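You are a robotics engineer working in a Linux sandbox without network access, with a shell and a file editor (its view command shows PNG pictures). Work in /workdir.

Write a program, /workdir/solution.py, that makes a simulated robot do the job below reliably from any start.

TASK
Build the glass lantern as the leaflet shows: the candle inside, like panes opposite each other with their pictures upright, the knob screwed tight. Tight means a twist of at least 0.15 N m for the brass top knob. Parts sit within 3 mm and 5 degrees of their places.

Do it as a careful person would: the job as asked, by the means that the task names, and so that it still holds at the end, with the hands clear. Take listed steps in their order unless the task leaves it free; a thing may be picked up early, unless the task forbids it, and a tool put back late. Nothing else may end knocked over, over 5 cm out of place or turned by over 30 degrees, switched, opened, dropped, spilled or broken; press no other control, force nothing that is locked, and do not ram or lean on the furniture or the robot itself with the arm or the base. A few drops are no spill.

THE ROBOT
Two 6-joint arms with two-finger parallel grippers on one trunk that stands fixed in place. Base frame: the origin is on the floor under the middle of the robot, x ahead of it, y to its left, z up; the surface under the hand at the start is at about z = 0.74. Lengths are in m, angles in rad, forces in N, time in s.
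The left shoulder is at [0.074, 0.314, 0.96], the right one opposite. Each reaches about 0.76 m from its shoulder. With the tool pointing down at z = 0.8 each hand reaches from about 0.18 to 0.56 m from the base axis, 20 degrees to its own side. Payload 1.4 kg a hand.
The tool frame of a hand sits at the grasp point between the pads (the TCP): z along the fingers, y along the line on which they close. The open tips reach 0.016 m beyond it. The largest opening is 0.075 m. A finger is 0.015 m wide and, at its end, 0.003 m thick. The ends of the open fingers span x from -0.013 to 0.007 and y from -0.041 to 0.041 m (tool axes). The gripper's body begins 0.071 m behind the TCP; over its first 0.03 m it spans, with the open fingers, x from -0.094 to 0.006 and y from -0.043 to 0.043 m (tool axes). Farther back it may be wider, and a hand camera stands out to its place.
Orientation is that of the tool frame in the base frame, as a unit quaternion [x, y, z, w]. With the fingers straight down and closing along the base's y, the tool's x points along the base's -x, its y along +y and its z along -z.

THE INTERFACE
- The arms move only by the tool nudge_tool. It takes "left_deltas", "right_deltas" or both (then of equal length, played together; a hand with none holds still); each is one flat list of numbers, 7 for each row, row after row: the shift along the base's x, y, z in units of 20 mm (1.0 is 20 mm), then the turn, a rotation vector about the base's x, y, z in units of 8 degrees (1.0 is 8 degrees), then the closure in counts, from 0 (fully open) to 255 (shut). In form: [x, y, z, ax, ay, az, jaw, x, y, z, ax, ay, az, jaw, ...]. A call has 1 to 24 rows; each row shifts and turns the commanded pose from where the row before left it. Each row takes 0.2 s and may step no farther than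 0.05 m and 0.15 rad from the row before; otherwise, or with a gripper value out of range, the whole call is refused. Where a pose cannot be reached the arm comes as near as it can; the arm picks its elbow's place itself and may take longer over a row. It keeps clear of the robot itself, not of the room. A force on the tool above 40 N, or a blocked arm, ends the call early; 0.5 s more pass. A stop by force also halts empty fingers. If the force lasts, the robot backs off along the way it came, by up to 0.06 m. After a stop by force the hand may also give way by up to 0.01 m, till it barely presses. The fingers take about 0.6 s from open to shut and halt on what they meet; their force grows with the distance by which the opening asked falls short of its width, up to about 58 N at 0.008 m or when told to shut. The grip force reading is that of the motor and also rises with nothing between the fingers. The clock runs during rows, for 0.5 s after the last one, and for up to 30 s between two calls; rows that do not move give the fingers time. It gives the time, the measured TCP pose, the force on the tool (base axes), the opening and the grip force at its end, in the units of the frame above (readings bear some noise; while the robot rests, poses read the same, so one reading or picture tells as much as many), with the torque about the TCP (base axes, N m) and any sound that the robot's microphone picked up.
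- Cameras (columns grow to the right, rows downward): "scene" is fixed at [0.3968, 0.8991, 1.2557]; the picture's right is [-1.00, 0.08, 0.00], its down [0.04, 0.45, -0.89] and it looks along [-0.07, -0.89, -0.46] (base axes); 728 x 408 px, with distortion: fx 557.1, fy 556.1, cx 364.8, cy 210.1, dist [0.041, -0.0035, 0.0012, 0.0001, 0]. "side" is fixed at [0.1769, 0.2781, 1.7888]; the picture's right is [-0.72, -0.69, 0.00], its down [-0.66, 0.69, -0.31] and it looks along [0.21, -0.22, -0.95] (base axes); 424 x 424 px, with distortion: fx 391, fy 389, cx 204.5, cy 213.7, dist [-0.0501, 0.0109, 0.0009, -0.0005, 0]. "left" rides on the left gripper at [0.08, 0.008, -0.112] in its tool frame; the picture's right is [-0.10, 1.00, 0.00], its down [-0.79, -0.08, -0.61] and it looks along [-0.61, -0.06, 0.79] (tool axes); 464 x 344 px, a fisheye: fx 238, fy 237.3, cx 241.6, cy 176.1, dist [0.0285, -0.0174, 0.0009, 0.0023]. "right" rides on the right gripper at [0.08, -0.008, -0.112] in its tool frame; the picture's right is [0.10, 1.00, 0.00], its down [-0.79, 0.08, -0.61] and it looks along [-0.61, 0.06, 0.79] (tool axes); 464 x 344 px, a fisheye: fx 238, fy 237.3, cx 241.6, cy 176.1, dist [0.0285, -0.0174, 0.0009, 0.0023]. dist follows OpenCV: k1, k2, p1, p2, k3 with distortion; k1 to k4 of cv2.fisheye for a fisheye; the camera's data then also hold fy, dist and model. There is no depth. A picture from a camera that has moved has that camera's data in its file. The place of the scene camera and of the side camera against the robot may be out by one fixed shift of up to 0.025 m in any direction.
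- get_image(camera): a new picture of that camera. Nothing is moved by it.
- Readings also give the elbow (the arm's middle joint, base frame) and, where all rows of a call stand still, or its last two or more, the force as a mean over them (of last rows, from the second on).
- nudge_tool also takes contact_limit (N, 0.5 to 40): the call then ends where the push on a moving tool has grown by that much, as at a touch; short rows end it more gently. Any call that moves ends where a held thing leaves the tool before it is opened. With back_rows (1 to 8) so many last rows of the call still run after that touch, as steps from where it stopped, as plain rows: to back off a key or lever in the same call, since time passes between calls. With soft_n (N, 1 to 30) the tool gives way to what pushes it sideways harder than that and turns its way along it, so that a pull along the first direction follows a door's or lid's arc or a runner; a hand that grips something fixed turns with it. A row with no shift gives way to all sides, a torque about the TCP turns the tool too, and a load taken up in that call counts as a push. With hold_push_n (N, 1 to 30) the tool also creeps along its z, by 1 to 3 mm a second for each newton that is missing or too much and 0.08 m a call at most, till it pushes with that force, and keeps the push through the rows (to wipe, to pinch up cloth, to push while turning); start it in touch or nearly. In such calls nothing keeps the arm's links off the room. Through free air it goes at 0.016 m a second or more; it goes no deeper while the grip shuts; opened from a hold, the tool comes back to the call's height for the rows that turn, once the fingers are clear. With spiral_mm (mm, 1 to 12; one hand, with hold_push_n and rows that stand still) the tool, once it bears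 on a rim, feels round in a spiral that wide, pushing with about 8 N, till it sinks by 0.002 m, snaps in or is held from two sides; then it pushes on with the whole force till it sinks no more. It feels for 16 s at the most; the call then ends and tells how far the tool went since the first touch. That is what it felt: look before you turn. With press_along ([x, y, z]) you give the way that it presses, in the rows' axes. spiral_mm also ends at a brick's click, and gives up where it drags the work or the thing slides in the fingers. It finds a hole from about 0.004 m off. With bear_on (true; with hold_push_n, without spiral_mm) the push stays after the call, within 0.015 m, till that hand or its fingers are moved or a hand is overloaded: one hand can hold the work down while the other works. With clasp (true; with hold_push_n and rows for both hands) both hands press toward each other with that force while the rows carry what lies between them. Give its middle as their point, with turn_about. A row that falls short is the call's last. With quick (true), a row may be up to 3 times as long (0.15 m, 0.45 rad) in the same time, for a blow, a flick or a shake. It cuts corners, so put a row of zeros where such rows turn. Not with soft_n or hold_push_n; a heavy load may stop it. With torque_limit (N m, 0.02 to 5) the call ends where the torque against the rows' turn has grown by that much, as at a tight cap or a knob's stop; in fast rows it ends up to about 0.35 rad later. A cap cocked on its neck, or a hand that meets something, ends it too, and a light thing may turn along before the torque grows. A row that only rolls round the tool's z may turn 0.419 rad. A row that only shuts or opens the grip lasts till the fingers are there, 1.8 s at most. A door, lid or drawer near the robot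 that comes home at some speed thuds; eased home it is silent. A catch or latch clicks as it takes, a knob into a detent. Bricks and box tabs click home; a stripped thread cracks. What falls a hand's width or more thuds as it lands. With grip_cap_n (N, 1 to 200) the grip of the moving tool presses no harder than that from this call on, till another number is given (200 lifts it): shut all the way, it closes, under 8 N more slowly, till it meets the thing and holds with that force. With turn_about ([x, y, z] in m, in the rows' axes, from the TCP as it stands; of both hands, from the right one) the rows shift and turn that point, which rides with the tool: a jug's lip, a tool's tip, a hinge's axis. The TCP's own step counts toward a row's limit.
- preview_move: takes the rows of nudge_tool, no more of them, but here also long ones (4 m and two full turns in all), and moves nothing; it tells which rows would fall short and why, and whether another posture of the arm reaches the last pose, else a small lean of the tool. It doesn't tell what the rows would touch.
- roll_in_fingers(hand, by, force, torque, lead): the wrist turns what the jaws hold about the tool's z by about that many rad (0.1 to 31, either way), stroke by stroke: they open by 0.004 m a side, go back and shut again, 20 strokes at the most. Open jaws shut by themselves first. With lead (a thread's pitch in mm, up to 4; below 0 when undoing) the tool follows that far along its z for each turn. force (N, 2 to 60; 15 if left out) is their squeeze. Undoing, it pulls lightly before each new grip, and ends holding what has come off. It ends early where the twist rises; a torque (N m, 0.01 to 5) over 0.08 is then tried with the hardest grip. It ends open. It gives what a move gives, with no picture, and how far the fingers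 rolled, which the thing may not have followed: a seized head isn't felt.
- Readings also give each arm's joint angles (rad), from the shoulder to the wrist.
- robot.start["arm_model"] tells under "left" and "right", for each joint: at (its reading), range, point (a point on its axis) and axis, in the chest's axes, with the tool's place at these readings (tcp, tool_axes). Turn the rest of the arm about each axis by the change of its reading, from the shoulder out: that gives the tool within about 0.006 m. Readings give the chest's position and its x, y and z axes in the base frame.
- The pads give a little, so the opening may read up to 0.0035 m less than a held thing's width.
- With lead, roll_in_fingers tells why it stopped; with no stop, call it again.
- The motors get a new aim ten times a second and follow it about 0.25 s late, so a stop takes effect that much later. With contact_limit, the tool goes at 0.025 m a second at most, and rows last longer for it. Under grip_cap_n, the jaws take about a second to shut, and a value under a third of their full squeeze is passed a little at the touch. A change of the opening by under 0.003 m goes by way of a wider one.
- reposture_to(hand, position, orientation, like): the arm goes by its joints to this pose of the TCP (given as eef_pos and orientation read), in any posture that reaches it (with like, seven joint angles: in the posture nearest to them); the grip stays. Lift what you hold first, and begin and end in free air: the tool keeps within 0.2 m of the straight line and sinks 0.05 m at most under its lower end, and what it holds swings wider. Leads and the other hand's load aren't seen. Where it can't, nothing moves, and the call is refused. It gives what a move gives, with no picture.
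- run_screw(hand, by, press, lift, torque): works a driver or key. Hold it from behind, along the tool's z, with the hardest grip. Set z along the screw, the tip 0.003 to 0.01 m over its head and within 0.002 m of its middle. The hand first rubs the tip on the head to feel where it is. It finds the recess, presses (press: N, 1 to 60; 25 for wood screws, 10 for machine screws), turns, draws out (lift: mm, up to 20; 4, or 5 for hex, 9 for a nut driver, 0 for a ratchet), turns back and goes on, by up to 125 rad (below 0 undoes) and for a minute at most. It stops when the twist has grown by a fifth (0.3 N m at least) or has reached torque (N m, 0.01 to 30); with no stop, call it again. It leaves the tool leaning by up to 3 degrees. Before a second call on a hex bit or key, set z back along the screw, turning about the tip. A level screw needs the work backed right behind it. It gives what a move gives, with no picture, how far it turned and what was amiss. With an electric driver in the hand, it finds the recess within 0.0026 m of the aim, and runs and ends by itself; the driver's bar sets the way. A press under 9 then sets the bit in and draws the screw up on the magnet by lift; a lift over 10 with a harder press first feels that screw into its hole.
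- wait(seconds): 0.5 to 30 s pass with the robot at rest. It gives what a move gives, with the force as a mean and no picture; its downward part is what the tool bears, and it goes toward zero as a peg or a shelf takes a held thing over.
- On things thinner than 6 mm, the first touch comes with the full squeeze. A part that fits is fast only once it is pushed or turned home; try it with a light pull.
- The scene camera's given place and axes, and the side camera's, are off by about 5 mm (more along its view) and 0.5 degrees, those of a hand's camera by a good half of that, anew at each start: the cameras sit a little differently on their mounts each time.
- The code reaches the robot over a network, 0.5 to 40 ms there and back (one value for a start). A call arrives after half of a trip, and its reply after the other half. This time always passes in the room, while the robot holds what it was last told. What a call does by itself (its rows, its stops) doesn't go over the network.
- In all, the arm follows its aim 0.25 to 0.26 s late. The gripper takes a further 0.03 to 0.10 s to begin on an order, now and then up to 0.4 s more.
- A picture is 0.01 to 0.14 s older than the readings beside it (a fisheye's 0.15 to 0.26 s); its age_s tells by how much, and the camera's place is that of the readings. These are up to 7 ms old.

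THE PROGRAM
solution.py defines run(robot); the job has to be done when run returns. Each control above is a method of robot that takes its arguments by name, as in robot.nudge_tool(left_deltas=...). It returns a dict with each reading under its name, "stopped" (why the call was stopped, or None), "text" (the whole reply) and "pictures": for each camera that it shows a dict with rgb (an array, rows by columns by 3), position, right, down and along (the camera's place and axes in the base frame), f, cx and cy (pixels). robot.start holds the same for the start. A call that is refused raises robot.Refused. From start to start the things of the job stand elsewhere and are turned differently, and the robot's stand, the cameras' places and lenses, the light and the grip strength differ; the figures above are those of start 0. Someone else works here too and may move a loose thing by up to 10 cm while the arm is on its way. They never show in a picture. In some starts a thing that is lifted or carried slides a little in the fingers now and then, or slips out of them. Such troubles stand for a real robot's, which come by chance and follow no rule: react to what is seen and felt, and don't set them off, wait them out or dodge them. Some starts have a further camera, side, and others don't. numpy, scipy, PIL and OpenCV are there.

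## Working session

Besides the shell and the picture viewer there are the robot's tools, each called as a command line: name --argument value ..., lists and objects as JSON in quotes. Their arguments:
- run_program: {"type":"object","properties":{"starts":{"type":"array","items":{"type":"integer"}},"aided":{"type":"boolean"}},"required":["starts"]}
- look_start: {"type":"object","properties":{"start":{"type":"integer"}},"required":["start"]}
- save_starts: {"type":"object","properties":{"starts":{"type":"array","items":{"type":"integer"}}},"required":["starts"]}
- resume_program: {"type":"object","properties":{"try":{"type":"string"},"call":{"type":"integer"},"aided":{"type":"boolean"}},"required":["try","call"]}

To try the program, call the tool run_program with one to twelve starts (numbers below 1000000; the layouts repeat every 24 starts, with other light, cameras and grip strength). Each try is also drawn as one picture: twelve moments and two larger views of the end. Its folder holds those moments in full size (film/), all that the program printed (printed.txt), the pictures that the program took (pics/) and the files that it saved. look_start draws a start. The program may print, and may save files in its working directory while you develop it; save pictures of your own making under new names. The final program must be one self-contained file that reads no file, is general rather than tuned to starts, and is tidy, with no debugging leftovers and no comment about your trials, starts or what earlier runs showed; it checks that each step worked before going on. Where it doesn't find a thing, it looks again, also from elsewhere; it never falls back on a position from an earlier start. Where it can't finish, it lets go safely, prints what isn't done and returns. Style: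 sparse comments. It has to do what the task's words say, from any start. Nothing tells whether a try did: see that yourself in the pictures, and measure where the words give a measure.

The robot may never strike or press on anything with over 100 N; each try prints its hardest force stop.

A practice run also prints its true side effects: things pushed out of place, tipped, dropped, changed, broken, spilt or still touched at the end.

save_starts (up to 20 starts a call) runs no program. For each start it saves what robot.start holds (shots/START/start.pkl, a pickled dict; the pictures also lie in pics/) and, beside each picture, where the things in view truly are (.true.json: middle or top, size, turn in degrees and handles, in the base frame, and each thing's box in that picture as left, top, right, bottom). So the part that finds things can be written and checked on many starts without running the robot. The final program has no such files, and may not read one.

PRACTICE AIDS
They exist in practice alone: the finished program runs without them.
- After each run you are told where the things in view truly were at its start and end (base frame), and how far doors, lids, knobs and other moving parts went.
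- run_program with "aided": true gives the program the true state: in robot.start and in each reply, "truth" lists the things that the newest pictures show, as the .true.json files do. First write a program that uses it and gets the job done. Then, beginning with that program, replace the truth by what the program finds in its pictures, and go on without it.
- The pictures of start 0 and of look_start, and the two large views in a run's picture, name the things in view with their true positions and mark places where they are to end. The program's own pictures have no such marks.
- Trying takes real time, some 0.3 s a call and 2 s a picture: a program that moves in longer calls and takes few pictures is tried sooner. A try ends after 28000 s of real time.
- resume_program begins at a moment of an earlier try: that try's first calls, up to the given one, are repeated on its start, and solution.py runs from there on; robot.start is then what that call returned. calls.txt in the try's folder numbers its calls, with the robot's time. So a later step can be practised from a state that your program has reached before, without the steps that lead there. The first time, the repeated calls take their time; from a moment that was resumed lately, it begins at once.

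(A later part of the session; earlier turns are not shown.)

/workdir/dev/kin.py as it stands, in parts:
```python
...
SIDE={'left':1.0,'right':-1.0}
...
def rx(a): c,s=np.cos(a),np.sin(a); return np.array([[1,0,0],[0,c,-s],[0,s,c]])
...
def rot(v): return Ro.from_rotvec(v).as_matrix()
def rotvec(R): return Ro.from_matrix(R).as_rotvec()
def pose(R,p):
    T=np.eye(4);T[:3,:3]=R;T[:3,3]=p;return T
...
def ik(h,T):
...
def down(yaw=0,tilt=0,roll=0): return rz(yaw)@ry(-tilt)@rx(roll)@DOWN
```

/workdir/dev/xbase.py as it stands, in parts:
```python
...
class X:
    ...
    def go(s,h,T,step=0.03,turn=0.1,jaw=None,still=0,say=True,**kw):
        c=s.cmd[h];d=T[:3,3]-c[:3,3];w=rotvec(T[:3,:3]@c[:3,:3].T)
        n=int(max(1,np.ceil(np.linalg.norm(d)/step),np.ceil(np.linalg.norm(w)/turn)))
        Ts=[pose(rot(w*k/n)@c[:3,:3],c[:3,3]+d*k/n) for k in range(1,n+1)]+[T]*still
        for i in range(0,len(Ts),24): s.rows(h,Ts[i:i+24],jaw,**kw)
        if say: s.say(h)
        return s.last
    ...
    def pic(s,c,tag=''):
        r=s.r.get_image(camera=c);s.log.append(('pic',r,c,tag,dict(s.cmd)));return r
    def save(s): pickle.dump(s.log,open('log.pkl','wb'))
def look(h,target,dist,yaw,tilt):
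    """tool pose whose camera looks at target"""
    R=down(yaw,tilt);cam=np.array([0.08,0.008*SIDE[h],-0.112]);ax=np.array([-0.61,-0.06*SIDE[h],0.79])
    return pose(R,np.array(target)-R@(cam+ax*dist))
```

View /workdir/v/a.png

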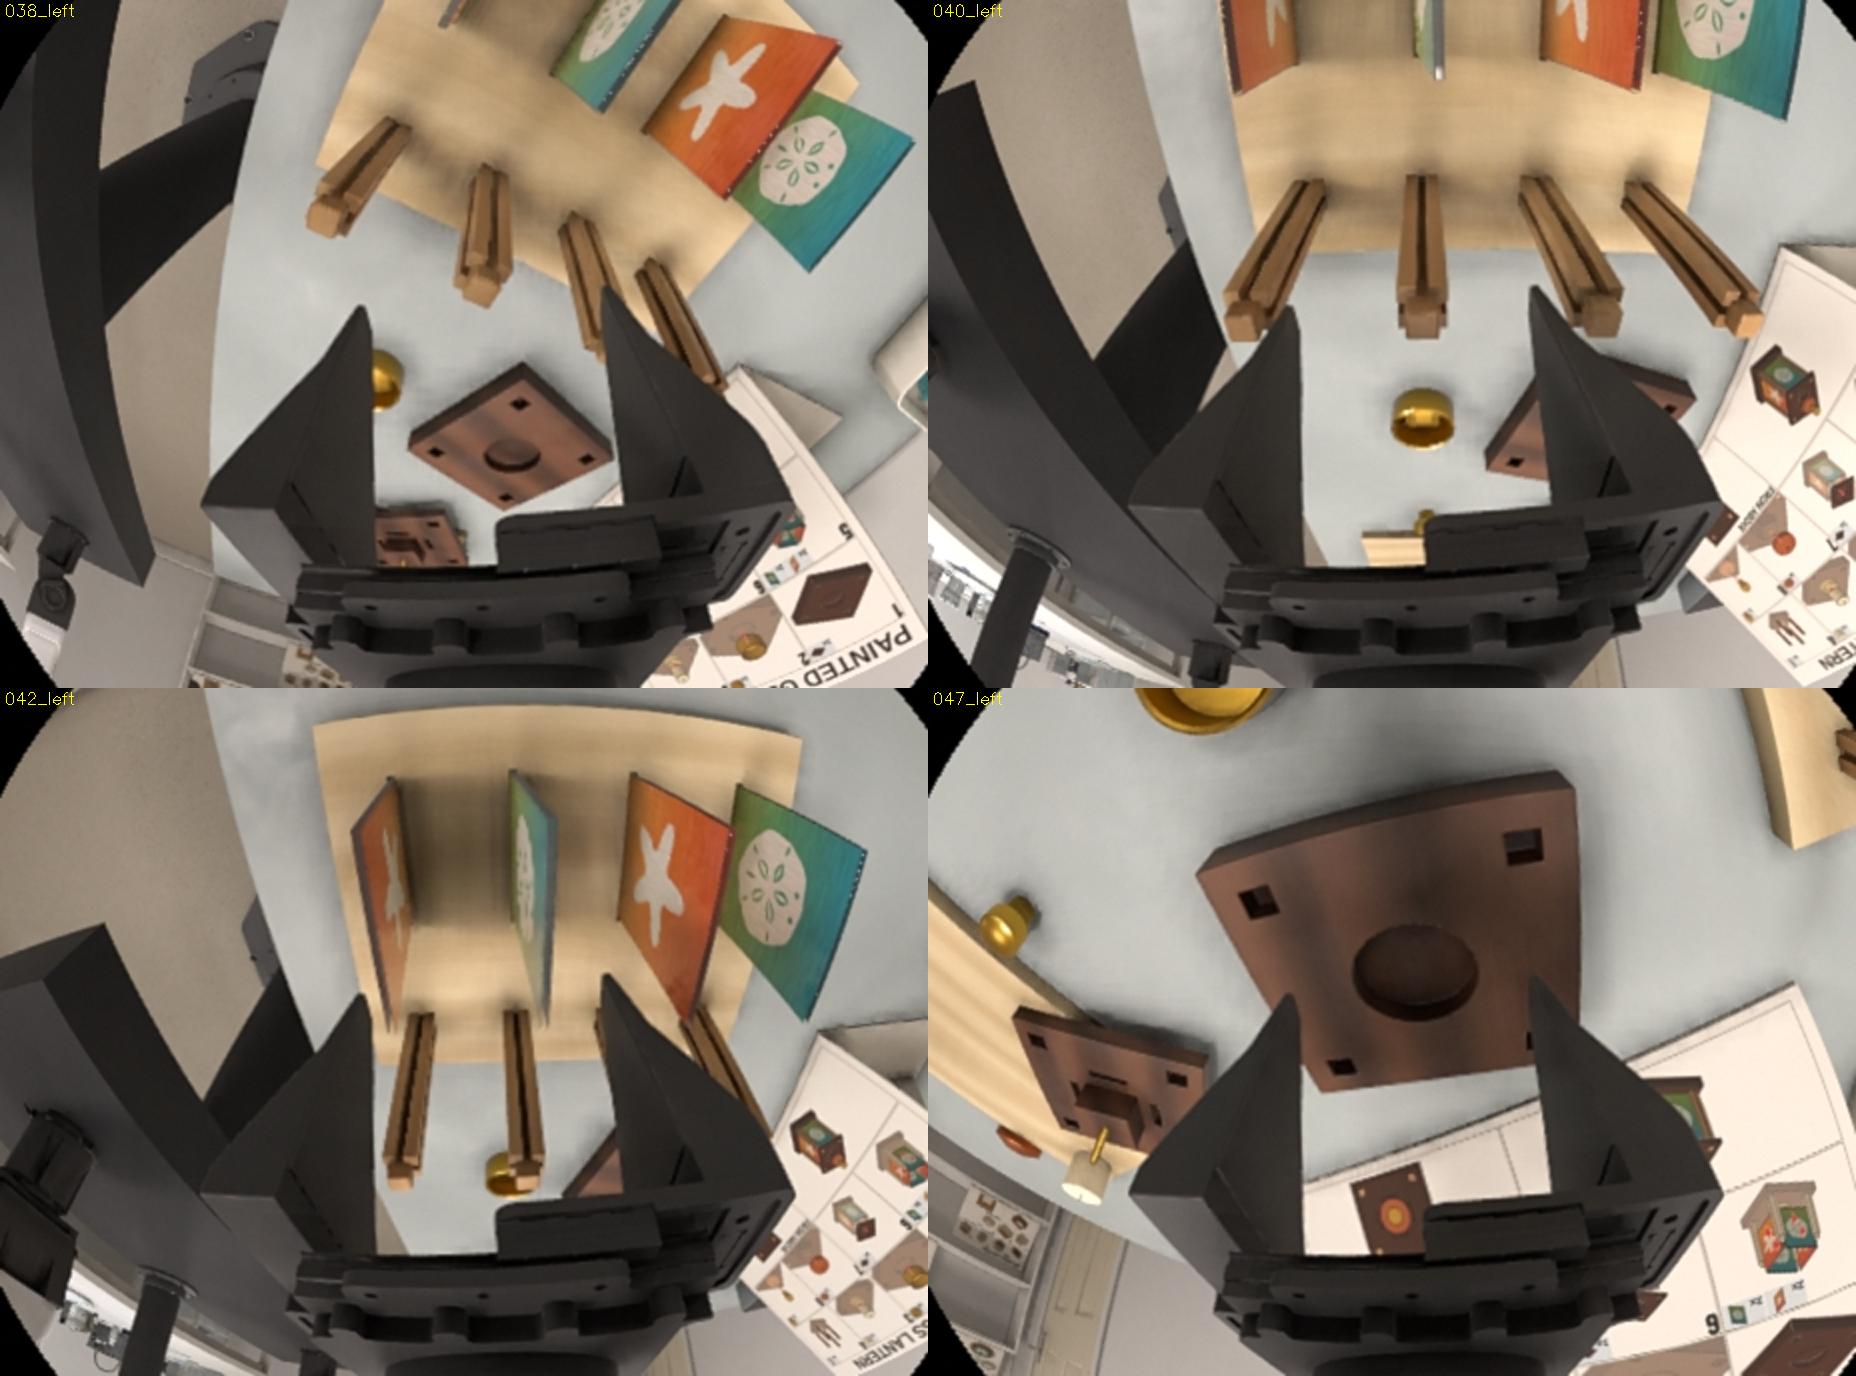

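View /workdir/v/b.png

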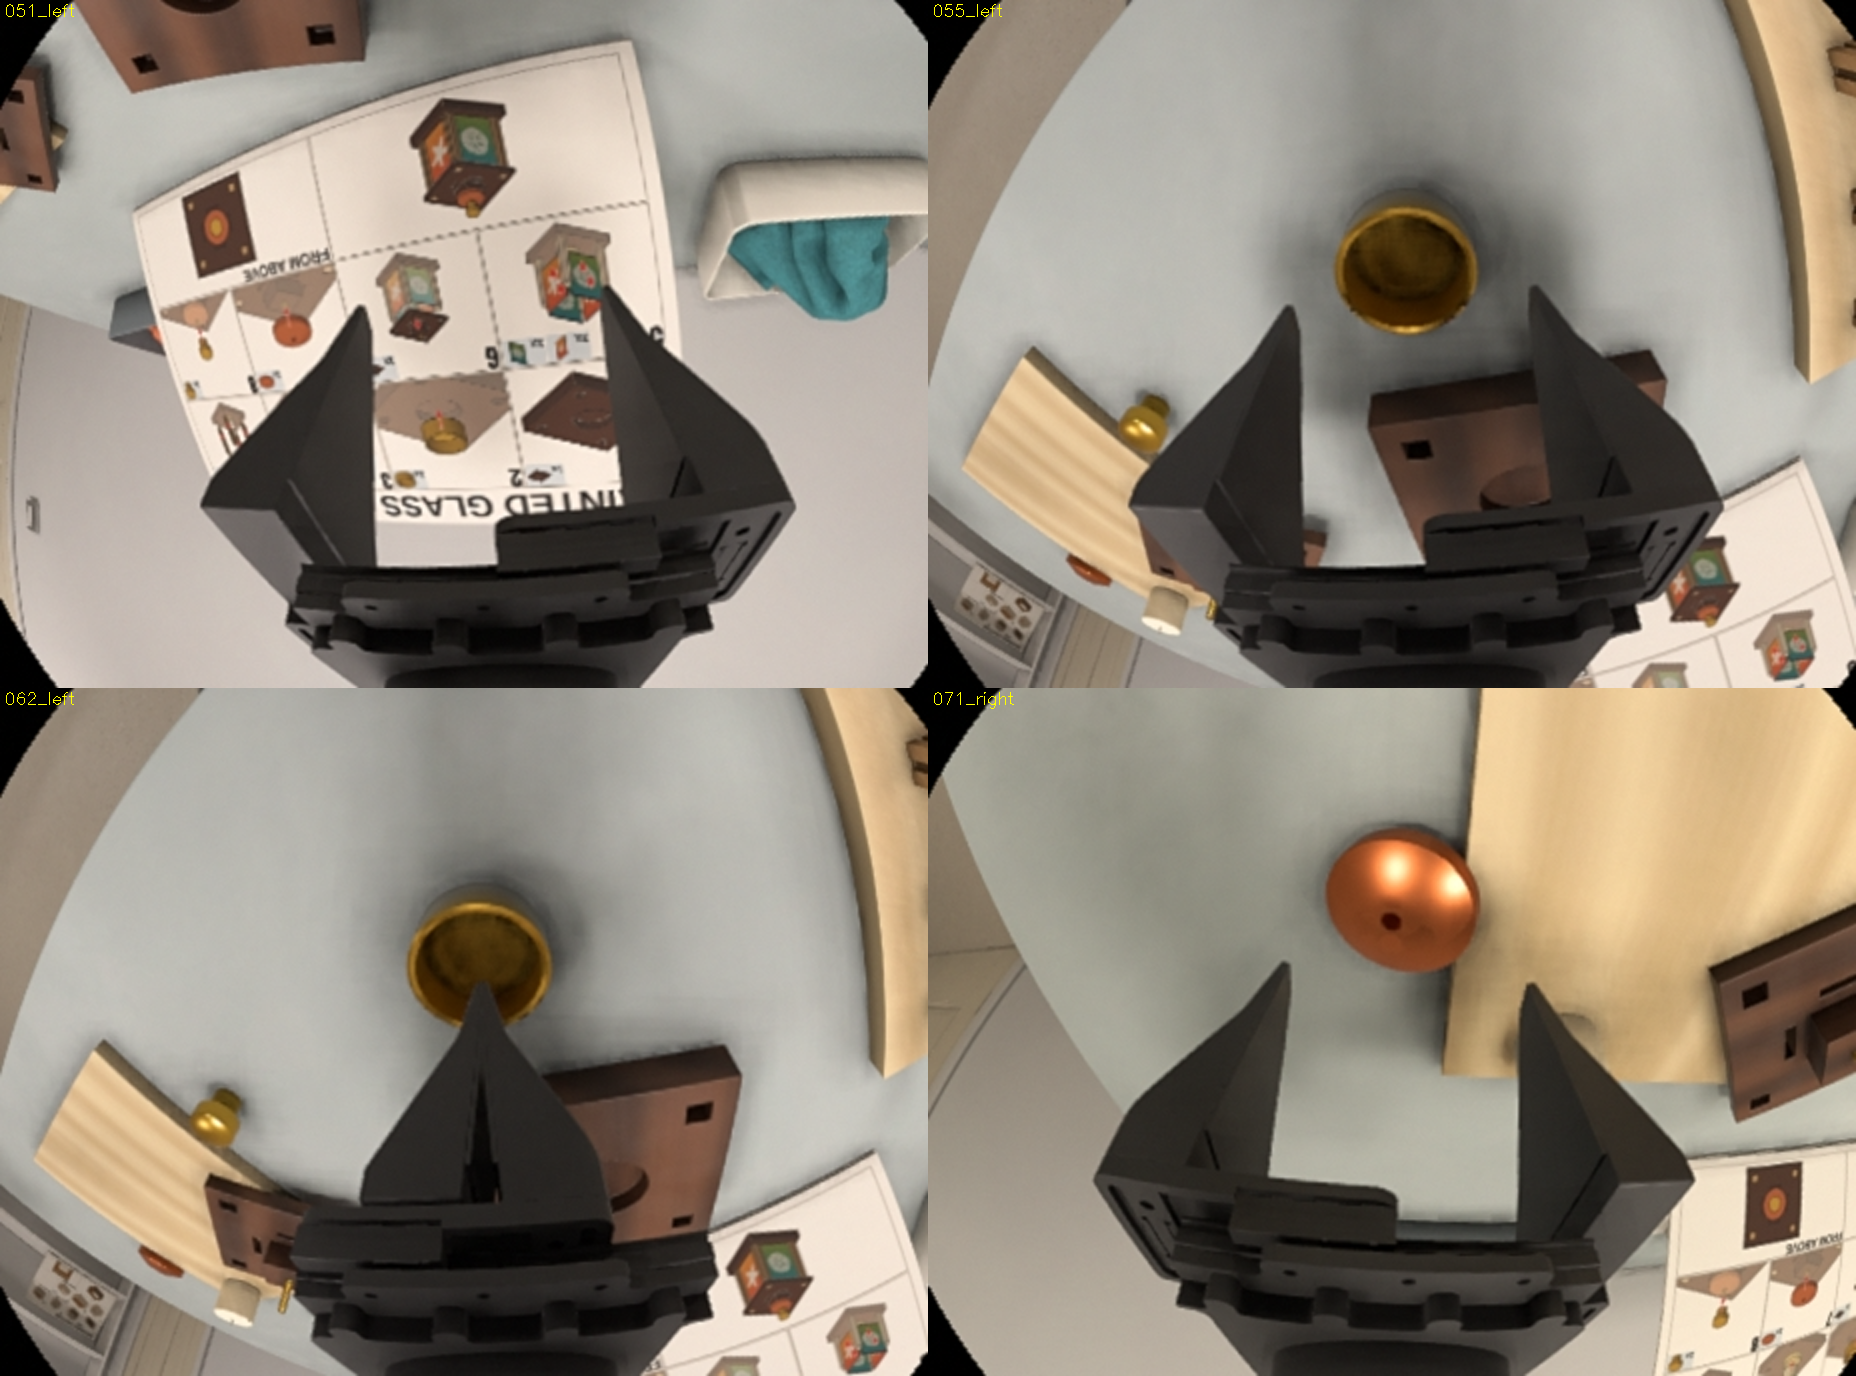

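View /workdir/v/c.png

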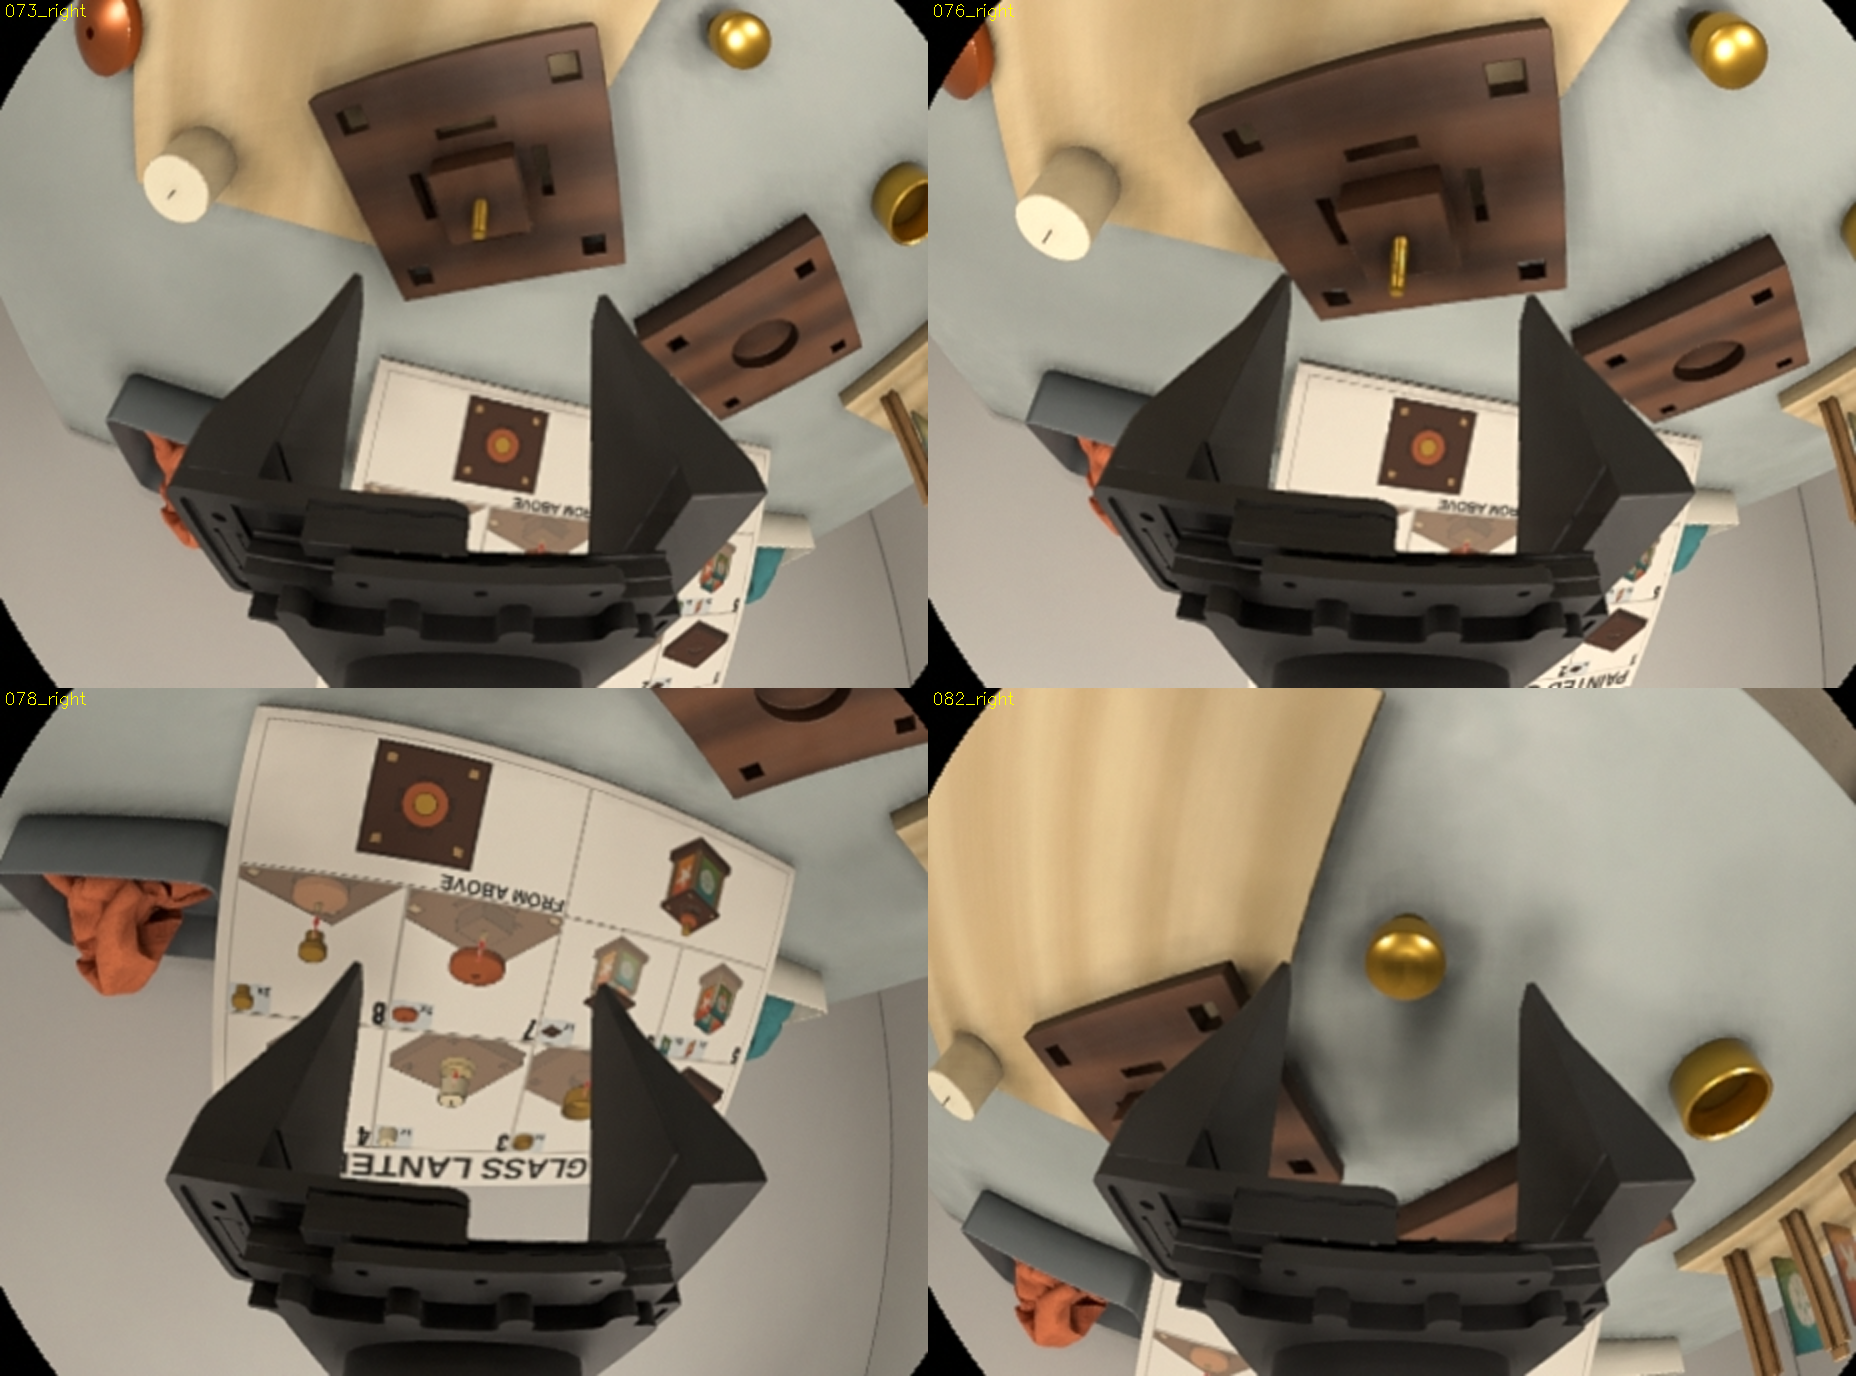

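```bash
cd /workdir/dev; cat > e2.py <<'E'
def run(robot):
    x=X(robot);D=np.radians
    th={}
    for t in robot.start['truth']: th.setdefault(t['name'],[]).append(t)
    P=np.array(th['lantern plinth'][0]['centre']);rng=np.random.default_rng(1)
    try:
        for h in ('left','right'):
            home=x.cmd[h];n=0
            x.go(h,pose(down(0,0),[0.25,0.3*SIDE[h],0.98]),say=False)
            for k in range(3000):
                T=look(h,P+np.r_[rng.uniform(-.03,.03,2),0],rng.uniform(0.2,0.36),rng.uniform(-2.0,2.0),rng.uniform(-0.3,0.4))
                T[:3,:3]=rx(rng.uniform(-.15,.15))@T[:3,:3]
                if T[2,3]<0.86 or T[0,3]>P[0]+0.06 or ik(h,T)[1]<0.08: continue
                if T[1,3]>P[1]+0.05 and T[2,3]<0.94: continue
                up=x.cmd[h].copy()
                w=rotvec(T[:3,:3]@up[:3,:3].T)
                if np.linalg.norm(w)>2.0: continue
                mid=pose(rot(w/2)@up[:3,:3],(up[:3,3]+T[:3,3])/2)
                if ik(h,mid)[1]<0.02: continue
                x.go(h,T,step=0.04,turn=0.14,still=2);x.pic(h,'plinth');n+=1
                if n==16: break
            T=x.cmd[h].copy();T[2,3]=max(T[2,3],0.95);x.go(h,T,say=False)
            x.go(h,pose(down(0,0),[0.25,0.3*SIDE[h],0.98]),say=False)
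            for j in (0,60,120,180,255):
                x.go(h,x.cmd[h],jaw=j,still=4,say=False);x.pic(h,'jaw')
            x.go(h,pose(down(0,0),[0.2,0.45*SIDE[h],0.98]),jaw=0,say=False)
    finally: x.save()
E
cat kin.py xbase.py e2.py > ../solution.py
```

```text
(no output)
```

run_program --starts '[14,23,11,9]' --aided true

```text
start 14: the program ran to its end; ended at 103 s after 92 calls; force stops 0; side effects: none; picture: runs/004_start14/film.png
truly, at the start (base frame, m): lantern plinth middle [0.409, 0.011, 0.753], turned 71.0 degrees; grooved post middle [0.352, 0.29, 0.818], turned -90.0 degrees; grooved post middle [0.416, 0.29, 0.818], turned -90.0 degrees; grooved post middle [0.48, 0.29, 0.818], turned -90.0 degrees; grooved post middle [0.544, 0.29, 0.818], turned -90.0 degrees; sand dollar pane middle [0.419, 0.41, 0.805], turned -90.0 degrees; starfish pane middle [0.355, 0.41, 0.805], turned -90.0 degrees; starfish pane middle [0.483, 0.41, 0.805], turned -90.0 degrees; sand dollar pane middle [0.547, 0.41, 0.805], turned -90.0 degrees; brass candle cup middle [0.512, -0.373, 0.758], turned -178.0 degrees; stub candle middle [0.543, -0.053, 0.758], turned -34.0 degrees; lantern roof middle [0.567, -0.173, 0.781], turned 180.0 degrees; copper cowl middle [0.353, -0.16, 0.76], turned 85.0 degrees; brass top knob middle [0.429, -0.289, 0.766], turned -64.0 degrees; pane board middle [0.448, 0.37, 0.749], turned -90.0 degrees; roof board middle [0.448, -0.23, 0.746], turned -90.0 degrees
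truly, at the end (base frame, m): lantern plinth middle [0.409, 0.011, 0.753], turned 71.0 degrees; grooved post middle [0.352, 0.29, 0.818], turned -90.0 degrees; grooved post middle [0.416, 0.29, 0.818], turned -90.0 degrees; grooved post middle [0.48, 0.29, 0.818], turned -90.0 degrees; grooved post middle [0.544, 0.29, 0.818], turned -90.0 degrees; sand dollar pane middle [0.419, 0.41, 0.805], turned -90.0 degrees; starfish pane middle [0.355, 0.41, 0.805], turned -90.0 degrees; starfish pane middle [0.483, 0.41, 0.805], turned -90.0 degrees; sand dollar pane middle [0.547, 0.41, 0.805], turned -90.0 degrees; brass candle cup middle [0.512, -0.373, 0.758], turned -178.0 degrees; stub candle middle [0.543, -0.053, 0.758], turned -34.0 degrees; lantern roof middle [0.567, -0.173, 0.781], turned 180.0 degrees; copper cowl middle [0.353, -0.16, 0.76], turned 85.0 degrees; brass top knob middle [0.429, -0.289, 0.766], turned -64.0 degrees; curing oven door middle [-0.139, 0.885, 1.053], turned to -0.0 degrees (shut 0.0, open 88.0); roof board middle [0.448, -0.23, 0.746], turned -90.0 degrees
truly, parts that move: curing oven door turns from 0 (shut) to 88 (open) degrees: -0 at the start, -0 to -0 on the way, -0 at the end
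.6 146.7  -5.2] deg [-9.3  1.7 26. ] F [2.1, -0.7, -0.2] [0.09, 0.03, 0.0] op 0.0748 0.1 m 0.26 
t34.6 l at [0.2372 0.1535 0.8756] err mm [-80.7 144.8  -2.7] deg [-8.4  7.8 25.3] F [-2.2, -0.3, 0.5] [0.06, 0.0, 0.02] op 0.0748 0.1 m 0.40 
t53.5 r at [0.3589 0.0475 0.89  ] err mm [ 0.7 -0.2  0.8] deg [ 0.1 -0.2 -0. ] F [-0.7, -0.7, 0.0] [0.01, -0.02, 0.0] op 0.0748 0.0 m 0.38 
t55.8 r at [0.2686 0.0579 0.861 ] err mm [-1.5  0.7 -2.5] deg [-0.3  0.6 -0.3] F [0.7, 1.0, 0.4] [-0.02, 0.0, -0.02] op 0.0748 0.2 m 0.68 
t57.5 r at [0.3063 0.0094 0.8838] err mm [0.8 0.3 0.7] deg [-0.  -0.2 -0.2] F [-1.1, -0.7, 0.0] [-0.01, -0.05, 0.02] op 0.0748 0.0 m 0.27 
t60.8 r at [ 0.3615 -0.1347  0.8689] err mm [-0.5  1.  -0.8] deg [-0.2  0.4 -0.1] F [1.1, 0.6, 0.5] [-0.03, 0.02, -0.05] op 0.0748 0.0 m 0.70 
t62.2 r at [ 0.3931 -0.0916  0.9163] err mm [-1.8 -0.4  0.6] deg [ 0.2 -0.1 -0.1] F [-1.0, -1.3, 0.6] [0.04, 0.0, -0.01] op 0.0748 0.2 m 0.33 
t64.5 r at [ 0.3029 -0.0613  0.8844] err mm [ 0.4 -0.3 -0.6] deg [0.1 0.4 0. ] F [0.2, 0.9, 0.5] [0.03, -0.01, 0.0] op 0.0748 0.1 m 0.56 
t67.6 r at [ 0.4394 -0.0832  0.8761] err mm [-0.5  2.4  0.5] deg [ 0.2 -0.1 -0.2] F [-0.4, -1.0, 0.4] [0.04, -0.01, -0.02] op 0.0748 0.1 m 0.13 
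t71.0 r at [ 0.2783 -0.0118  0.8765] err mm [ 1.   1.  -2.9] deg [ 0.1  0.3 -0. ] F [0.5, 1.4, -0.1] [-0.01, 0.02, 0.05] op 0.0748 0.1 m 0.74 
t73.3 r at [0.2768 0.06   0.9001] err mm [2.4 1.  0.1] deg [ 0.1 -0.2 -0. ] F [1.0, 1.2, 0.4] [-0.01, 0.01, 0.02] op 0.0748 0.1 m 0.44 
t76.8 r at [ 0.3426 -0.1297  0.9188] err mm [ 2.3  2.6 -4.3] deg [-0.2  0.1 -0.2] F [0.7, 0.7, 0.4] [0.0, -0.01, -0.02] op 0.0748 0.1 m 0.40 
t78.7 r at [ 0.4382 -0.1271  0.9185] err mm [0.4 1.3 0.4] deg [ 0.3 -0.1 -0.3] F [-1.3, 0.1, -0.2] [0.02, -0.01, -0.03] op 0.0748 0.1 m 0.24 
t80.1 r at [ 0.4371 -0.1323  0.8898] err mm [ 1.5 -0.6 -2.2] deg [-0.   0.   0.2] F [-0.5, 0.4, -1.0] [0.01, 0.01, 0.01] op 0.0748 0.2 m 0.46 
t81.4 r at [ 0.4326 -0.1212  0.9249] err mm [ 1.5 -0.5 -1. ] deg [0.4 0.2 0.3] F [-1.2, -0.5, -0.3] [-0.02, 0.01, 0.02] op 0.0748 0.0 m 0.14 
t84.5 r at [ 0.2856 -0.0193  0.9133] err mm [ 1.5  0.7 -3.2] deg [-0.4  0.2 -0.2] F [0.9, 1.1, 0.6] [0.03, 0.0, 0.01] op 0.0748 0.0 m 0.30 
t86.5 r at [0.3473 0.0531 0.866 ] err mm [ 0.1 -0.   1.1] deg [-0.1 -0.2  0.2] F [-0.9, -1.2, -0.6] [0.02, -0.01, -0.01] op 0.0748 0.2 m 0.40 
t89.2 r at [ 0.3605 -0.0496  0.8852] err mm [-0.4  2.3 -3.4] deg [-0.1  0.3 -0.1] F [1.3, 0.2, 0.6] [-0.02, 0.01, -0.04] op 0.0748 0.0 m 0.41

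start 23: the program ran to its end; ended at 108 s after 92 calls; force stops 0; side effects: none; picture: runs/004_start23/film.png
truly, at the start (base frame, m): lantern plinth middle [0.35, 0.022, 0.753], turned -117.0 degrees; grooved post middle [0.352, 0.24, 0.818], turned -90.0 degrees; grooved post middle [0.416, 0.24, 0.818], turned -90.0 degrees; grooved post middle [0.48, 0.24, 0.818], turned -90.0 degrees; grooved post middle [0.544, 0.24, 0.818], turned -90.0 degrees; sand dollar pane middle [0.419, 0.36, 0.805], turned -90.0 degrees; starfish pane middle [0.355, 0.36, 0.805], turned -90.0 degrees; starfish pane middle [0.483, 0.36, 0.805], turned -90.0 degrees; sand dollar pane middle [0.547, 0.36, 0.805], turned -90.0 degrees; brass candle cup middle [0.563, -0.422, 0.759], turned -93.0 degrees; stub candle middle [0.613, -0.296, 0.758], turned -159.0 degrees; lantern roof middle [0.551, -0.126, 0.777], turned -172.0 degrees; copper cowl middle [0.472, -0.263, 0.76], turned 51.0 degrees; brass top knob middle [0.408, -0.227, 0.766], turned -102.0 degrees; pane board middle [0.448, 0.32, 0.749], turned -90.0 degrees; roof board middle [0.432, -0.274, 0.746], turned -94.0 degrees
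truly, at the end (base frame, m): lantern plinth middle [0.35, 0.022, 0.753], turned -117.0 degrees; grooved post middle [0.352, 0.24, 0.818], turned -90.0 degrees; grooved post middle [0.416, 0.24, 0.818], turned -90.0 degrees; grooved post middle [0.48, 0.24, 0.818], turned -90.0 degrees; grooved post middle [0.544, 0.24, 0.818], turned -90.0 degrees; sand dollar pane middle [0.419, 0.36, 0.805], turned -90.0 degrees; starfish pane middle [0.355, 0.36, 0.805], turned -90.0 degrees; starfish pane middle [0.483, 0.36, 0.805], turned -90.0 degrees; sand dollar pane middle [0.547, 0.36, 0.805], turned -90.0 degrees; brass candle cup middle [0.563, -0.422, 0.759], turned -93.0 degrees; stub candle middle [0.613, -0.296, 0.758], turned -159.0 degrees; lantern roof middle [0.551, -0.126, 0.777], turned -172.0 degrees; copper cowl middle [0.472, -0.263, 0.76], turned 51.0 degrees; brass top knob middle [0.408, -0.227, 0.766], turned -102.0 degrees; pane board middle [0.448, 0.32, 0.749], turned -90.0 degrees; roof board middle [0.432, -0.274, 0.746], turned -94.0 degrees
] err mm [ 0.1 -0.3  2.9] deg [-0.1  0.2  0.3] F [0.7, 1.4, 0.1] [-0.01, -0.01, 0.03] op 0.0751 0.0 m 0.36 
t37.3 l at [ 0.2908 -0.0472  0.9493] err mm [0.4 0.8 2.1] deg [-0.1 -0.5 -0.1] F [-1.3, 0.2, -0.5] [0.02, -0.05, 0.04] op 0.0751 0.1 m 0.09 
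t56.7 r at [ 0.3951 -0.1363  0.9117] err mm [-0.3 -0.2  0.2] deg [ 0.2  0.2 -0.3] F [-0.4, -1.2, -0.3] [0.03, 0.02, 0.01] op 0.0753 0.0 m 0.31 
t59.0 r at [ 0.2611 -0.1024  0.8658] err mm [ 1.6 -1.5 -0.7] deg [-0.5  0.2 -0.1] F [1.1, -0.5, 0.3] [0.0, -0.02, 0.0] op 0.0753 0.0 m 0.83 
t60.8 r at [ 0.2831 -0.0447  0.8941] err mm [ 0.2 -1.7  1.6] deg [ 0.1  0.2 -0.1] F [-0.1, -1.3, 0.0] [0.02, -0.02, 0.01] op 0.0753 0.1 m 0.29 
t62.6 r at [0.2647 0.0013 0.8791] err mm [ 1.1 -0.9  0.8] deg [-0.  -0.2 -0.2] F [-1.1, -1.2, -0.1] [0.0, 0.0, 0.01] op 0.0753 0.1 m 0.26 
t65.5 r at [0.2995 0.0575 0.8864] err mm [ 0.3 -1.2 -2.8] deg [-0.5  0.2 -0. ] F [-0.4, 0.0, 0.0] [-0.03, -0.01, -0.01] op 0.0753 0.0 m 0.26 
t67.9 r at [0.2119 0.0685 0.8623] err mm [ 0.8  0.3 -1.2] deg [ 0.   0.2 -0.3] F [0.9, 1.1, -0.6] [-0.02, -0.01, 0.0] op 0.0753 0.1 m 0.67 
t69.6 r at [0.2472 0.0208 0.8835] err mm [0.7 0.7 0.4] deg [ 0.1 -0.4 -0. ] F [-1.1, -0.7, -0.6] [0.02, -0.01, -0.04] op 0.0753 0.1 m 0.37 
t73.0 r at [ 0.3041 -0.1238  0.869 ] err mm [ 1.1  0.9 -0.7] deg [-0.1  0.  -0. ] F [0.9, 0.7, 0.7] [-0.03, 0.0, 0.01] op 0.0753 0.0 m 0.76 
t74.4 r at [ 0.3359 -0.0806  0.9172] err mm [ 0.  -0.4  1.5] deg [0.3 0.3 0.1] F [-1.3, -0.6, 0.5] [0.02, 0.01, 0.02] op 0.0753 0.1 m 0.43 
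t76.7 r at [ 0.2439 -0.0502  0.8848] err mm [ 0.4 -0.2 -0.2] deg [ 0.   0.4 -0.1] F [0.3, 1.6, -0.2] [-0.05, 0.0, 0.0] op 0.0753 0.0 m 0.59 
t79.9 r at [ 0.3811 -0.0728  0.8761] err mm [0.2 1.8 0.5] deg [0.3 0.  0. ] F [-1.0, 0.1, 0.2] [-0.01, 0.0, 0.0] op 0.0753 0.0 m 0.24 
t82.8 r at [ 0.2769 -0.062   0.932 ] err mm [ 0.8  0.1 -1.2] deg [-0.   0.1  0. ] F [1.3, -0.3, -0.7] [0.03, 0.01, 0.01] op 0.0753 0.1 m 0.12 
t84.6 r at [ 0.2196 -0.0013  0.8794] err mm [1.3 0.5 0. ] deg [0.4 0.5 0. ] F [0.4, 1.4, 0.3] [0.04, 0.01, 0.02] op 0.0753 0.1 m 0.76 
t87.0 r at [0.2174 0.0693 0.9   ] err mm [ 2.  -0.7  0. ] deg [ 0.2 -0.3 -0.3] F [-1.3, -0.7, 1.0] [0.04, 0.02, 0.02] op 0.0753 0.1 m 0.30 
t90.6 r at [ 0.2836 -0.1199  0.922 ] err mm [ 2.3  1.4 -1.1] deg [-0.2  0.1 -0. ] F [0.8, 1.3, -0.2] [-0.01, -0.02, 0.03] op 0.0753 0.1 m 0.46 
t92.5 r at [ 0.3794 -0.1163  0.9182] err mm [0.6 1.1 0.1] deg [ 0.4 -0.2 -0.1] F [-0.3, -0.7, -0.5] [0.01, 0.01, -0.02] op 0.0753 0.0 m 0.34

start 11: the program ran to its end; ended at 107 s after 92 calls; force stops 0; side effects: none; picture: runs/004_start11/film.png
truly, at the start (base frame, m): lantern plinth middle [0.351, 0.065, 0.753], turned -20.0 degrees; grooved post middle [0.355, 0.259, 0.818], turned -86.0 degrees; grooved post middle [0.419, 0.263, 0.818], turned -86.0 degrees; grooved post middle [0.483, 0.267, 0.818], turned -86.0 degrees; grooved post middle [0.547, 0.272, 0.818], turned -86.0 degrees; sand dollar pane middle [0.414, 0.383, 0.805], turned -86.0 degrees; starfish pane middle [0.351, 0.379, 0.805], turned -86.0 degrees; starfish pane middle [0.478, 0.387, 0.805], turned -86.0 degrees; sand dollar pane middle [0.542, 0.392, 0.805], turned -86.0 degrees; brass candle cup middle [0.414, -0.123, 0.752],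 turned -64.0 degrees; stub candle middle [0.389, -0.42, 0.764], turned 164.0 degrees; lantern roof middle [0.371, -0.277, 0.781], turned -50.0 degrees; copper cowl middle [0.572, -0.23, 0.76], turned 178.0 degrees; brass top knob middle [0.577, -0.427, 0.754], turned 110.0 degrees; pane board middle [0.446, 0.345, 0.749], turned -86.0 degrees; roof board middle [0.448, -0.28, 0.746], turned -90.0 degrees
truly, at the end (base frame, m): lantern plinth middle [0.351, 0.065, 0.753], turned -20.0 degrees; grooved post middle [0.355, 0.259, 0.818], turned -86.0 degrees; grooved post middle [0.419, 0.263, 0.818], turned -86.0 degrees; grooved post middle [0.483, 0.267, 0.818], turned -86.0 degrees; grooved post middle [0.547, 0.272, 0.818], turned -86.0 degrees; sand dollar pane middle [0.414, 0.383, 0.805], turned -86.0 degrees; starfish pane middle [0.351, 0.379, 0.805], turned -86.0 degrees; starfish pane middle [0.478, 0.387, 0.805], turned -86.0 degrees; sand dollar pane middle [0.542, 0.392, 0.805], turned -86.0 degrees; brass candle cup middle [0.414, -0.123, 0.752], turned -64.0 degrees; stub candle middle [0.389, -0.42, 0.764], turned 164.0 degrees; lantern roof middle [0.371, -0.277, 0.781], turned -50.0 degrees; copper cowl middle [0.572, -0.23, 0.76], turned 178.0 degrees; brass top knob middle [0.577, -0.427, 0.754], turned 110.0 degrees; pane board middle [0.446, 0.345, 0.749], turned -86.0 degrees; roof board middle [0.448, -0.28, 0.746], turned -90.0 degrees
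rr mm [-1.9  1.   2.4] deg [-0.1 -0.2  0. ] F [-1.3, 0.5, -0.6] [-0.01, -0.03, -0.01] op 0.0751 0.0 m 0.16 
t38.1 l at [0.2916 0.0976 0.8936] err mm [-1.3  1.9  2.9] deg [-0.3  0.2  0.3] F [-0.9, 0.9, -0.1] [0.02, 0.05, -0.03] op 0.0751 0.0 m 0.26 
t56.4 r at [0.2297 0.1034 0.9344] err mm [ 1.9 -0.2  2. ] deg [ 0.2 -0.  -0.2] F [-1.0, -1.5, -0.7] [-0.01, -0.05, 0.0] op 0.075 0.0 m 0.32 
t59.4 r at [ 0.2728 -0.0295  0.9103] err mm [-0.1  0.6 -1. ] deg [-0.2  0.2 -0.1] F [0.7, 0.8, -0.3] [0.03, 0.01, 0.02] op 0.075 0.1 m 0.26 
t61.2 r at [ 0.2474 -0.0436  0.8644] err mm [0.6 0.2 0.2] deg [ 0.2  0.4 -0. ] F [1.2, 0.4, -0.3] [-0.01, 0.01, -0.03] op 0.075 0.0 m 0.87 
t63.2 r at [ 0.2834 -0.0675  0.9209] err mm [0.4 0.6 0.4] deg [ 0.1 -0.  -0.2] F [-3.1, -2.0, -1.1] [0.01, 0.02, -0.05] op 0.075 0.1 m 0.45 
t65.2 r at [ 0.3957 -0.0923  0.9127] err mm [-0.7  0.8  1.2] deg [ 0.4  0.1 -0.3] F [-0.7, -0.8, 0.1] [-0.01, 0.03, -0.03] op 0.075 0.1 m 0.24 
t67.6 r at [ 0.2605 -0.0578  0.8661] err mm [-0.   0.1 -0.4] deg [-0.1  0.1 -0.2] F [0.4, -0.5, 0.0] [-0.02, 0.0, -0.02] op 0.075 0.0 m 0.94 
t69.4 r at [ 0.2834 -0.0013  0.8947] err mm [-0.5 -1.3  2.2] deg [ 0.  -0.2 -0.1] F [-0.7, -1.7, 0.1] [0.04, -0.03, -0.01] op 0.075 0.0 m 0.20 
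t71.2 r at [0.2658 0.0441 0.8804] err mm [ 1.2 -1.1  2.1] deg [ 0.1 -0.3  0. ] F [-0.6, -0.5, -0.1] [-0.01, 0.02, 0.03] op 0.075 0.2 m 0.14 
t74.2 r at [0.3018 0.1011 0.8878] err mm [ 1.6 -0.6 -1.4] deg [-0.3  0.2 -0.1] F [0.3, 0.5, -0.1] [0.02, 0.0, -0.01] op 0.075 0.1 m 0.19 
t76.6 r at [0.2129 0.1124 0.868 ] err mm [0.8 1.2 4.5] deg [ 0.7 -0.2 -0.4] F [0.5, -0.9, 0.1] [0.0, 0.02, -0.03] op 0.075 0.0 m 0.58 
t78.3 r at [0.2483 0.0638 0.8855] err mm [0.8 0.7 2.4] deg [ 0.  -0.6 -0.1] F [-0.8, -0.4, -0.9] [-0.04, 0.0, -0.01] op 0.075 0.0 m 0.29 
t81.8 r at [ 0.3042 -0.0814  0.8697] err mm [0.2 0.3 0. ] deg [-0.   0.1 -0. ] F [0.3, 0.6, -0.7] [-0.01, -0.01, 0.01] op 0.075 0.0 m 0.74 
t83.1 r at [ 0.3366 -0.0385  0.9171] err mm [-0.3 -1.3  1.4] deg [ 0.4 -0.1  0.1] F [-3.6, -2.5, -1.2] [-0.02, -0.02, 0.04] op 0.075 0.0 m 0.37 
t85.5 r at [ 0.2454 -0.007   0.8856] err mm [0.9 0.  0.6] deg [-0.2 -0.   0.1] F [0.3, 1.0, 0.1] [-0.01, -0.02, 0.02] op 0.075 0.1 m 0.54 
t88.7 r at [ 0.3811 -0.0304  0.878 ] err mm [-0.8  1.2  2.4] deg [ 0.4  0.2 -0.2] F [-2.1, -1.5, -0.9] [0.01, 0.0, 0.01] op 0.075 0.1 m 0.10 
t92.1 r at [0.2211 0.0424 0.8783] err mm [ 1.8  1.2 -1.1] deg [ 0.1  0.3 -0.1] F [-0.4, -0.8, 0.5] [0.01, -0.01, 0.01] op 0.075 0.0 m 0.71

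start 9: the program ran to its end; ended at 97 s after 92 calls; force stops 0; side effects: none; picture: runs/004_start9/film.png
truly, at the start (base frame, m): lantern plinth middle [0.475, 0.098, 0.753], turned 157.0 degrees; grooved post middle [0.302, 0.34, 0.818], turned -90.0 degrees; grooved post middle [0.366, 0.34, 0.818], turned -90.0 degrees; grooved post middle [0.43, 0.34, 0.818], turned -90.0 degrees; grooved post middle [0.494, 0.34, 0.818], turned -90.0 degrees; sand dollar pane middle [0.369, 0.46, 0.805], turned -90.0 degrees; starfish pane middle [0.305, 0.46, 0.805], turned -90.0 degrees; starfish pane middle [0.433, 0.46, 0.805], turned -90.0 degrees; sand dollar pane middle [0.497, 0.46, 0.805], turned -90.0 degrees; brass candle cup middle [0.288, -0.007, 0.752], turned -176.0 degrees; stub candle middle [0.23, -0.124, 0.758], turned 94.0 degrees; lantern roof middle [0.448, -0.14, 0.781], turned -90.0 degrees; copper cowl middle [0.544, -0.288, 0.757], turned 79.0 degrees; brass top knob middle [0.562, -0.194, 0.754], turned 12.0 degrees; pane board middle [0.398, 0.42, 0.749], turned -90.0 degrees; roof board middle [0.398, -0.18, 0.746], turned -90.0 degrees
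truly, at the end (base frame, m): lantern plinth middle [0.475, 0.098, 0.753], turned 157.0 degrees; grooved post middle [0.302, 0.34, 0.818], turned -90.0 degrees; grooved post middle [0.366, 0.34, 0.818], turned -90.0 degrees; grooved post middle [0.43, 0.34, 0.818], turned -90.0 degrees; grooved post middle [0.494, 0.34, 0.818], turned -90.0 degrees; sand dollar pane middle [0.369, 0.46, 0.805], turned -90.0 degrees; starfish pane middle [0.305, 0.46, 0.805], turned -90.0 degrees; starfish pane middle [0.433, 0.46, 0.805], turned -90.0 degrees; sand dollar pane middle [0.497, 0.46, 0.805], turned -90.0 degrees; brass candle cup middle [0.288, -0.007, 0.752], turned -176.0 degrees; stub candle middle [0.23, -0.124, 0.758], turned 94.0 degrees; lantern roof middle [0.448, -0.14, 0.781], turned -90.0 degrees; copper cowl middle [0.544, -0.288, 0.757], turned 79.0 degrees; brass top knob middle [0.562, -0.194, 0.754], turned 12.0 degrees; pane board middle [0.398, 0.42, 0.749], turned -90.0 degrees; roof board middle [0.398, -0.18, 0.746], turned -90.0 degrees
 [-132.3   85.2    2.2] deg [-12.7   7.8   4. ] F [0.0, 0.5, 0.5] [-0.01, -0.01, 0.01] op 0.075 0.0 m 0.27 
t31.7 l at [0.3215 0.1032 0.9428] err mm [-130.5   83.3    2.7] deg [-14.5   3.5   3.3] F [-0.7, -0.3, -0.5] [0.0, 0.0, 0.01] op 0.075 0.0 m 0.15 
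t51.5 r at [0.3379 0.144  0.8661] err mm [ 1.8 -0.2  2.6] deg [0.3 0.  0.1] F [1.1, 0.3, 0.1] [-0.01, 0.01, 0.01] op 0.0749 0.0 m 0.14 
t54.7 r at [ 0.4284 -0.0488  0.868 ] err mm [ 0.4 -0.1 -1.7] deg [-0.4  0.2  0.1] F [0.9, -0.1, 0.3] [0.01, -0.03, -0.01] op 0.0749 0.0 m 0.49 
t57.3 r at [0.3702 0.0254 0.8857] err mm [ 1.7 -0.6  0.7] deg [0.3 0.1 0.1] F [0.4, 0.8, 0.0] [0.0, -0.04, -0.01] op 0.0749 0.0 m 0.26 
t58.7 r at [0.3447 0.074  0.875 ] err mm [ 1.4 -0.2 -4.4] deg [-0.2  0.5  0.1] F [1.4, 1.4, -0.3] [-0.01, -0.01, 0.04] op 0.0749 0.2 m 0.49 
t61.1 r at [ 0.407  -0.0448  0.9247] err mm [0.7 0.5 1.6] deg [-0.  -0.1  0.1] F [0.8, 0.2, 0.2] [-0.02, -0.01, 0.01] op 0.0749 0.1 m 0.14 
t62.7 r at [ 0.4847 -0.043   0.8851] err mm [1.7 1.  6.9] deg [-0.3 -0.1  0. ] F [1.9, 1.6, 1.5] [-0.01, 0.03, -0.05] op 0.0749 0.1 m 0.14 
t66.1 r at [0.3665 0.1121 0.8763] err mm [ 2.3  0.4 -1.6] deg [0.2 0.2 0.2] F [0.5, 0.8, 1.0] [0.03, 0.0, 0.0] op 0.0749 0.0 m 0.13 
t67.7 r at [0.3479 0.0969 0.8666] err mm [2.6 1.9 3.2] deg [ 0.7 -0.   0.3] F [-0.3, -0.7, -1.0] [0.03, 0.02, -0.01] op 0.0749 0.1 m 0.15 
t69.8 r at [0.3566 0.0191 0.8605] err mm [ 1.  -0.9 -1.7] deg [-0.5  0.2  0.2] F [-0.5, 0.8, -0.1] [-0.03, -0.06, 0.01] op 0.0749 0.0 m 0.62 
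t72.2 r at [0.3511 0.1163 0.8684] err mm [ 3.3 -3.3  1.6] deg [ 0.1 -0.2  0.1] F [0.0, 0.1, 0.9] [0.02, 0.03, 0.02] op 0.0749 0.2 m 0.18 
t73.8 r at [0.2799 0.1158 0.8653] err mm [ 2.4 -1.2  0.2] deg [0.5 0.1 0.4] F [0.9, 1.0, -0.2] [0.03, 0.02, 0.01] op 0.0749 0.1 m 0.21 
t76.6 r at [ 0.3955 -0.0469  0.8775] err mm [ 1.  -1.7 -2.9] deg [-0.6  0.6  0.1] F [-0.7, -0.4, 0.6] [0.01, -0.07, -0.06] op 0.0749 0.1 m 0.82 
t78.0 r at [ 0.3629 -0.0236  0.8704] err mm [ 3.3 -0.3  2. ] deg [ 0.4 -0.1  0.4] F [-0.4, -0.9, -0.6] [0.03, -0.04, -0.01] op 0.0749 0.1 m 0.76 
t79.4 r at [ 0.4251 -0.0234  0.8682] err mm [ 2.  -2.2  2. ] deg [-0.1  0.1 -0.2] F [-1.9, -0.4, -0.3] [-0.03, -0.01, 0.01] op 0.0749 0.0 m 0.54 
t80.6 r at [ 0.4302 -0.0358  0.8901] err mm [ 2.4 -0.3  3.5] deg [0.2 0.3 0.5] F [-1.2, -1.1, -1.2] [0.0, 0.03, 0.01] op 0.0749 0.1 m 0.40 
t82.0 r at [ 0.4413 -0.0665  0.9048] err mm [ 3.2 -1.3  0.1] deg [-0.3  0.4  0. ] F [0.6, -0.9, 0.0] [-0.02, 0.0, -0.02] op 0.0749 0.0 m 0.33
```

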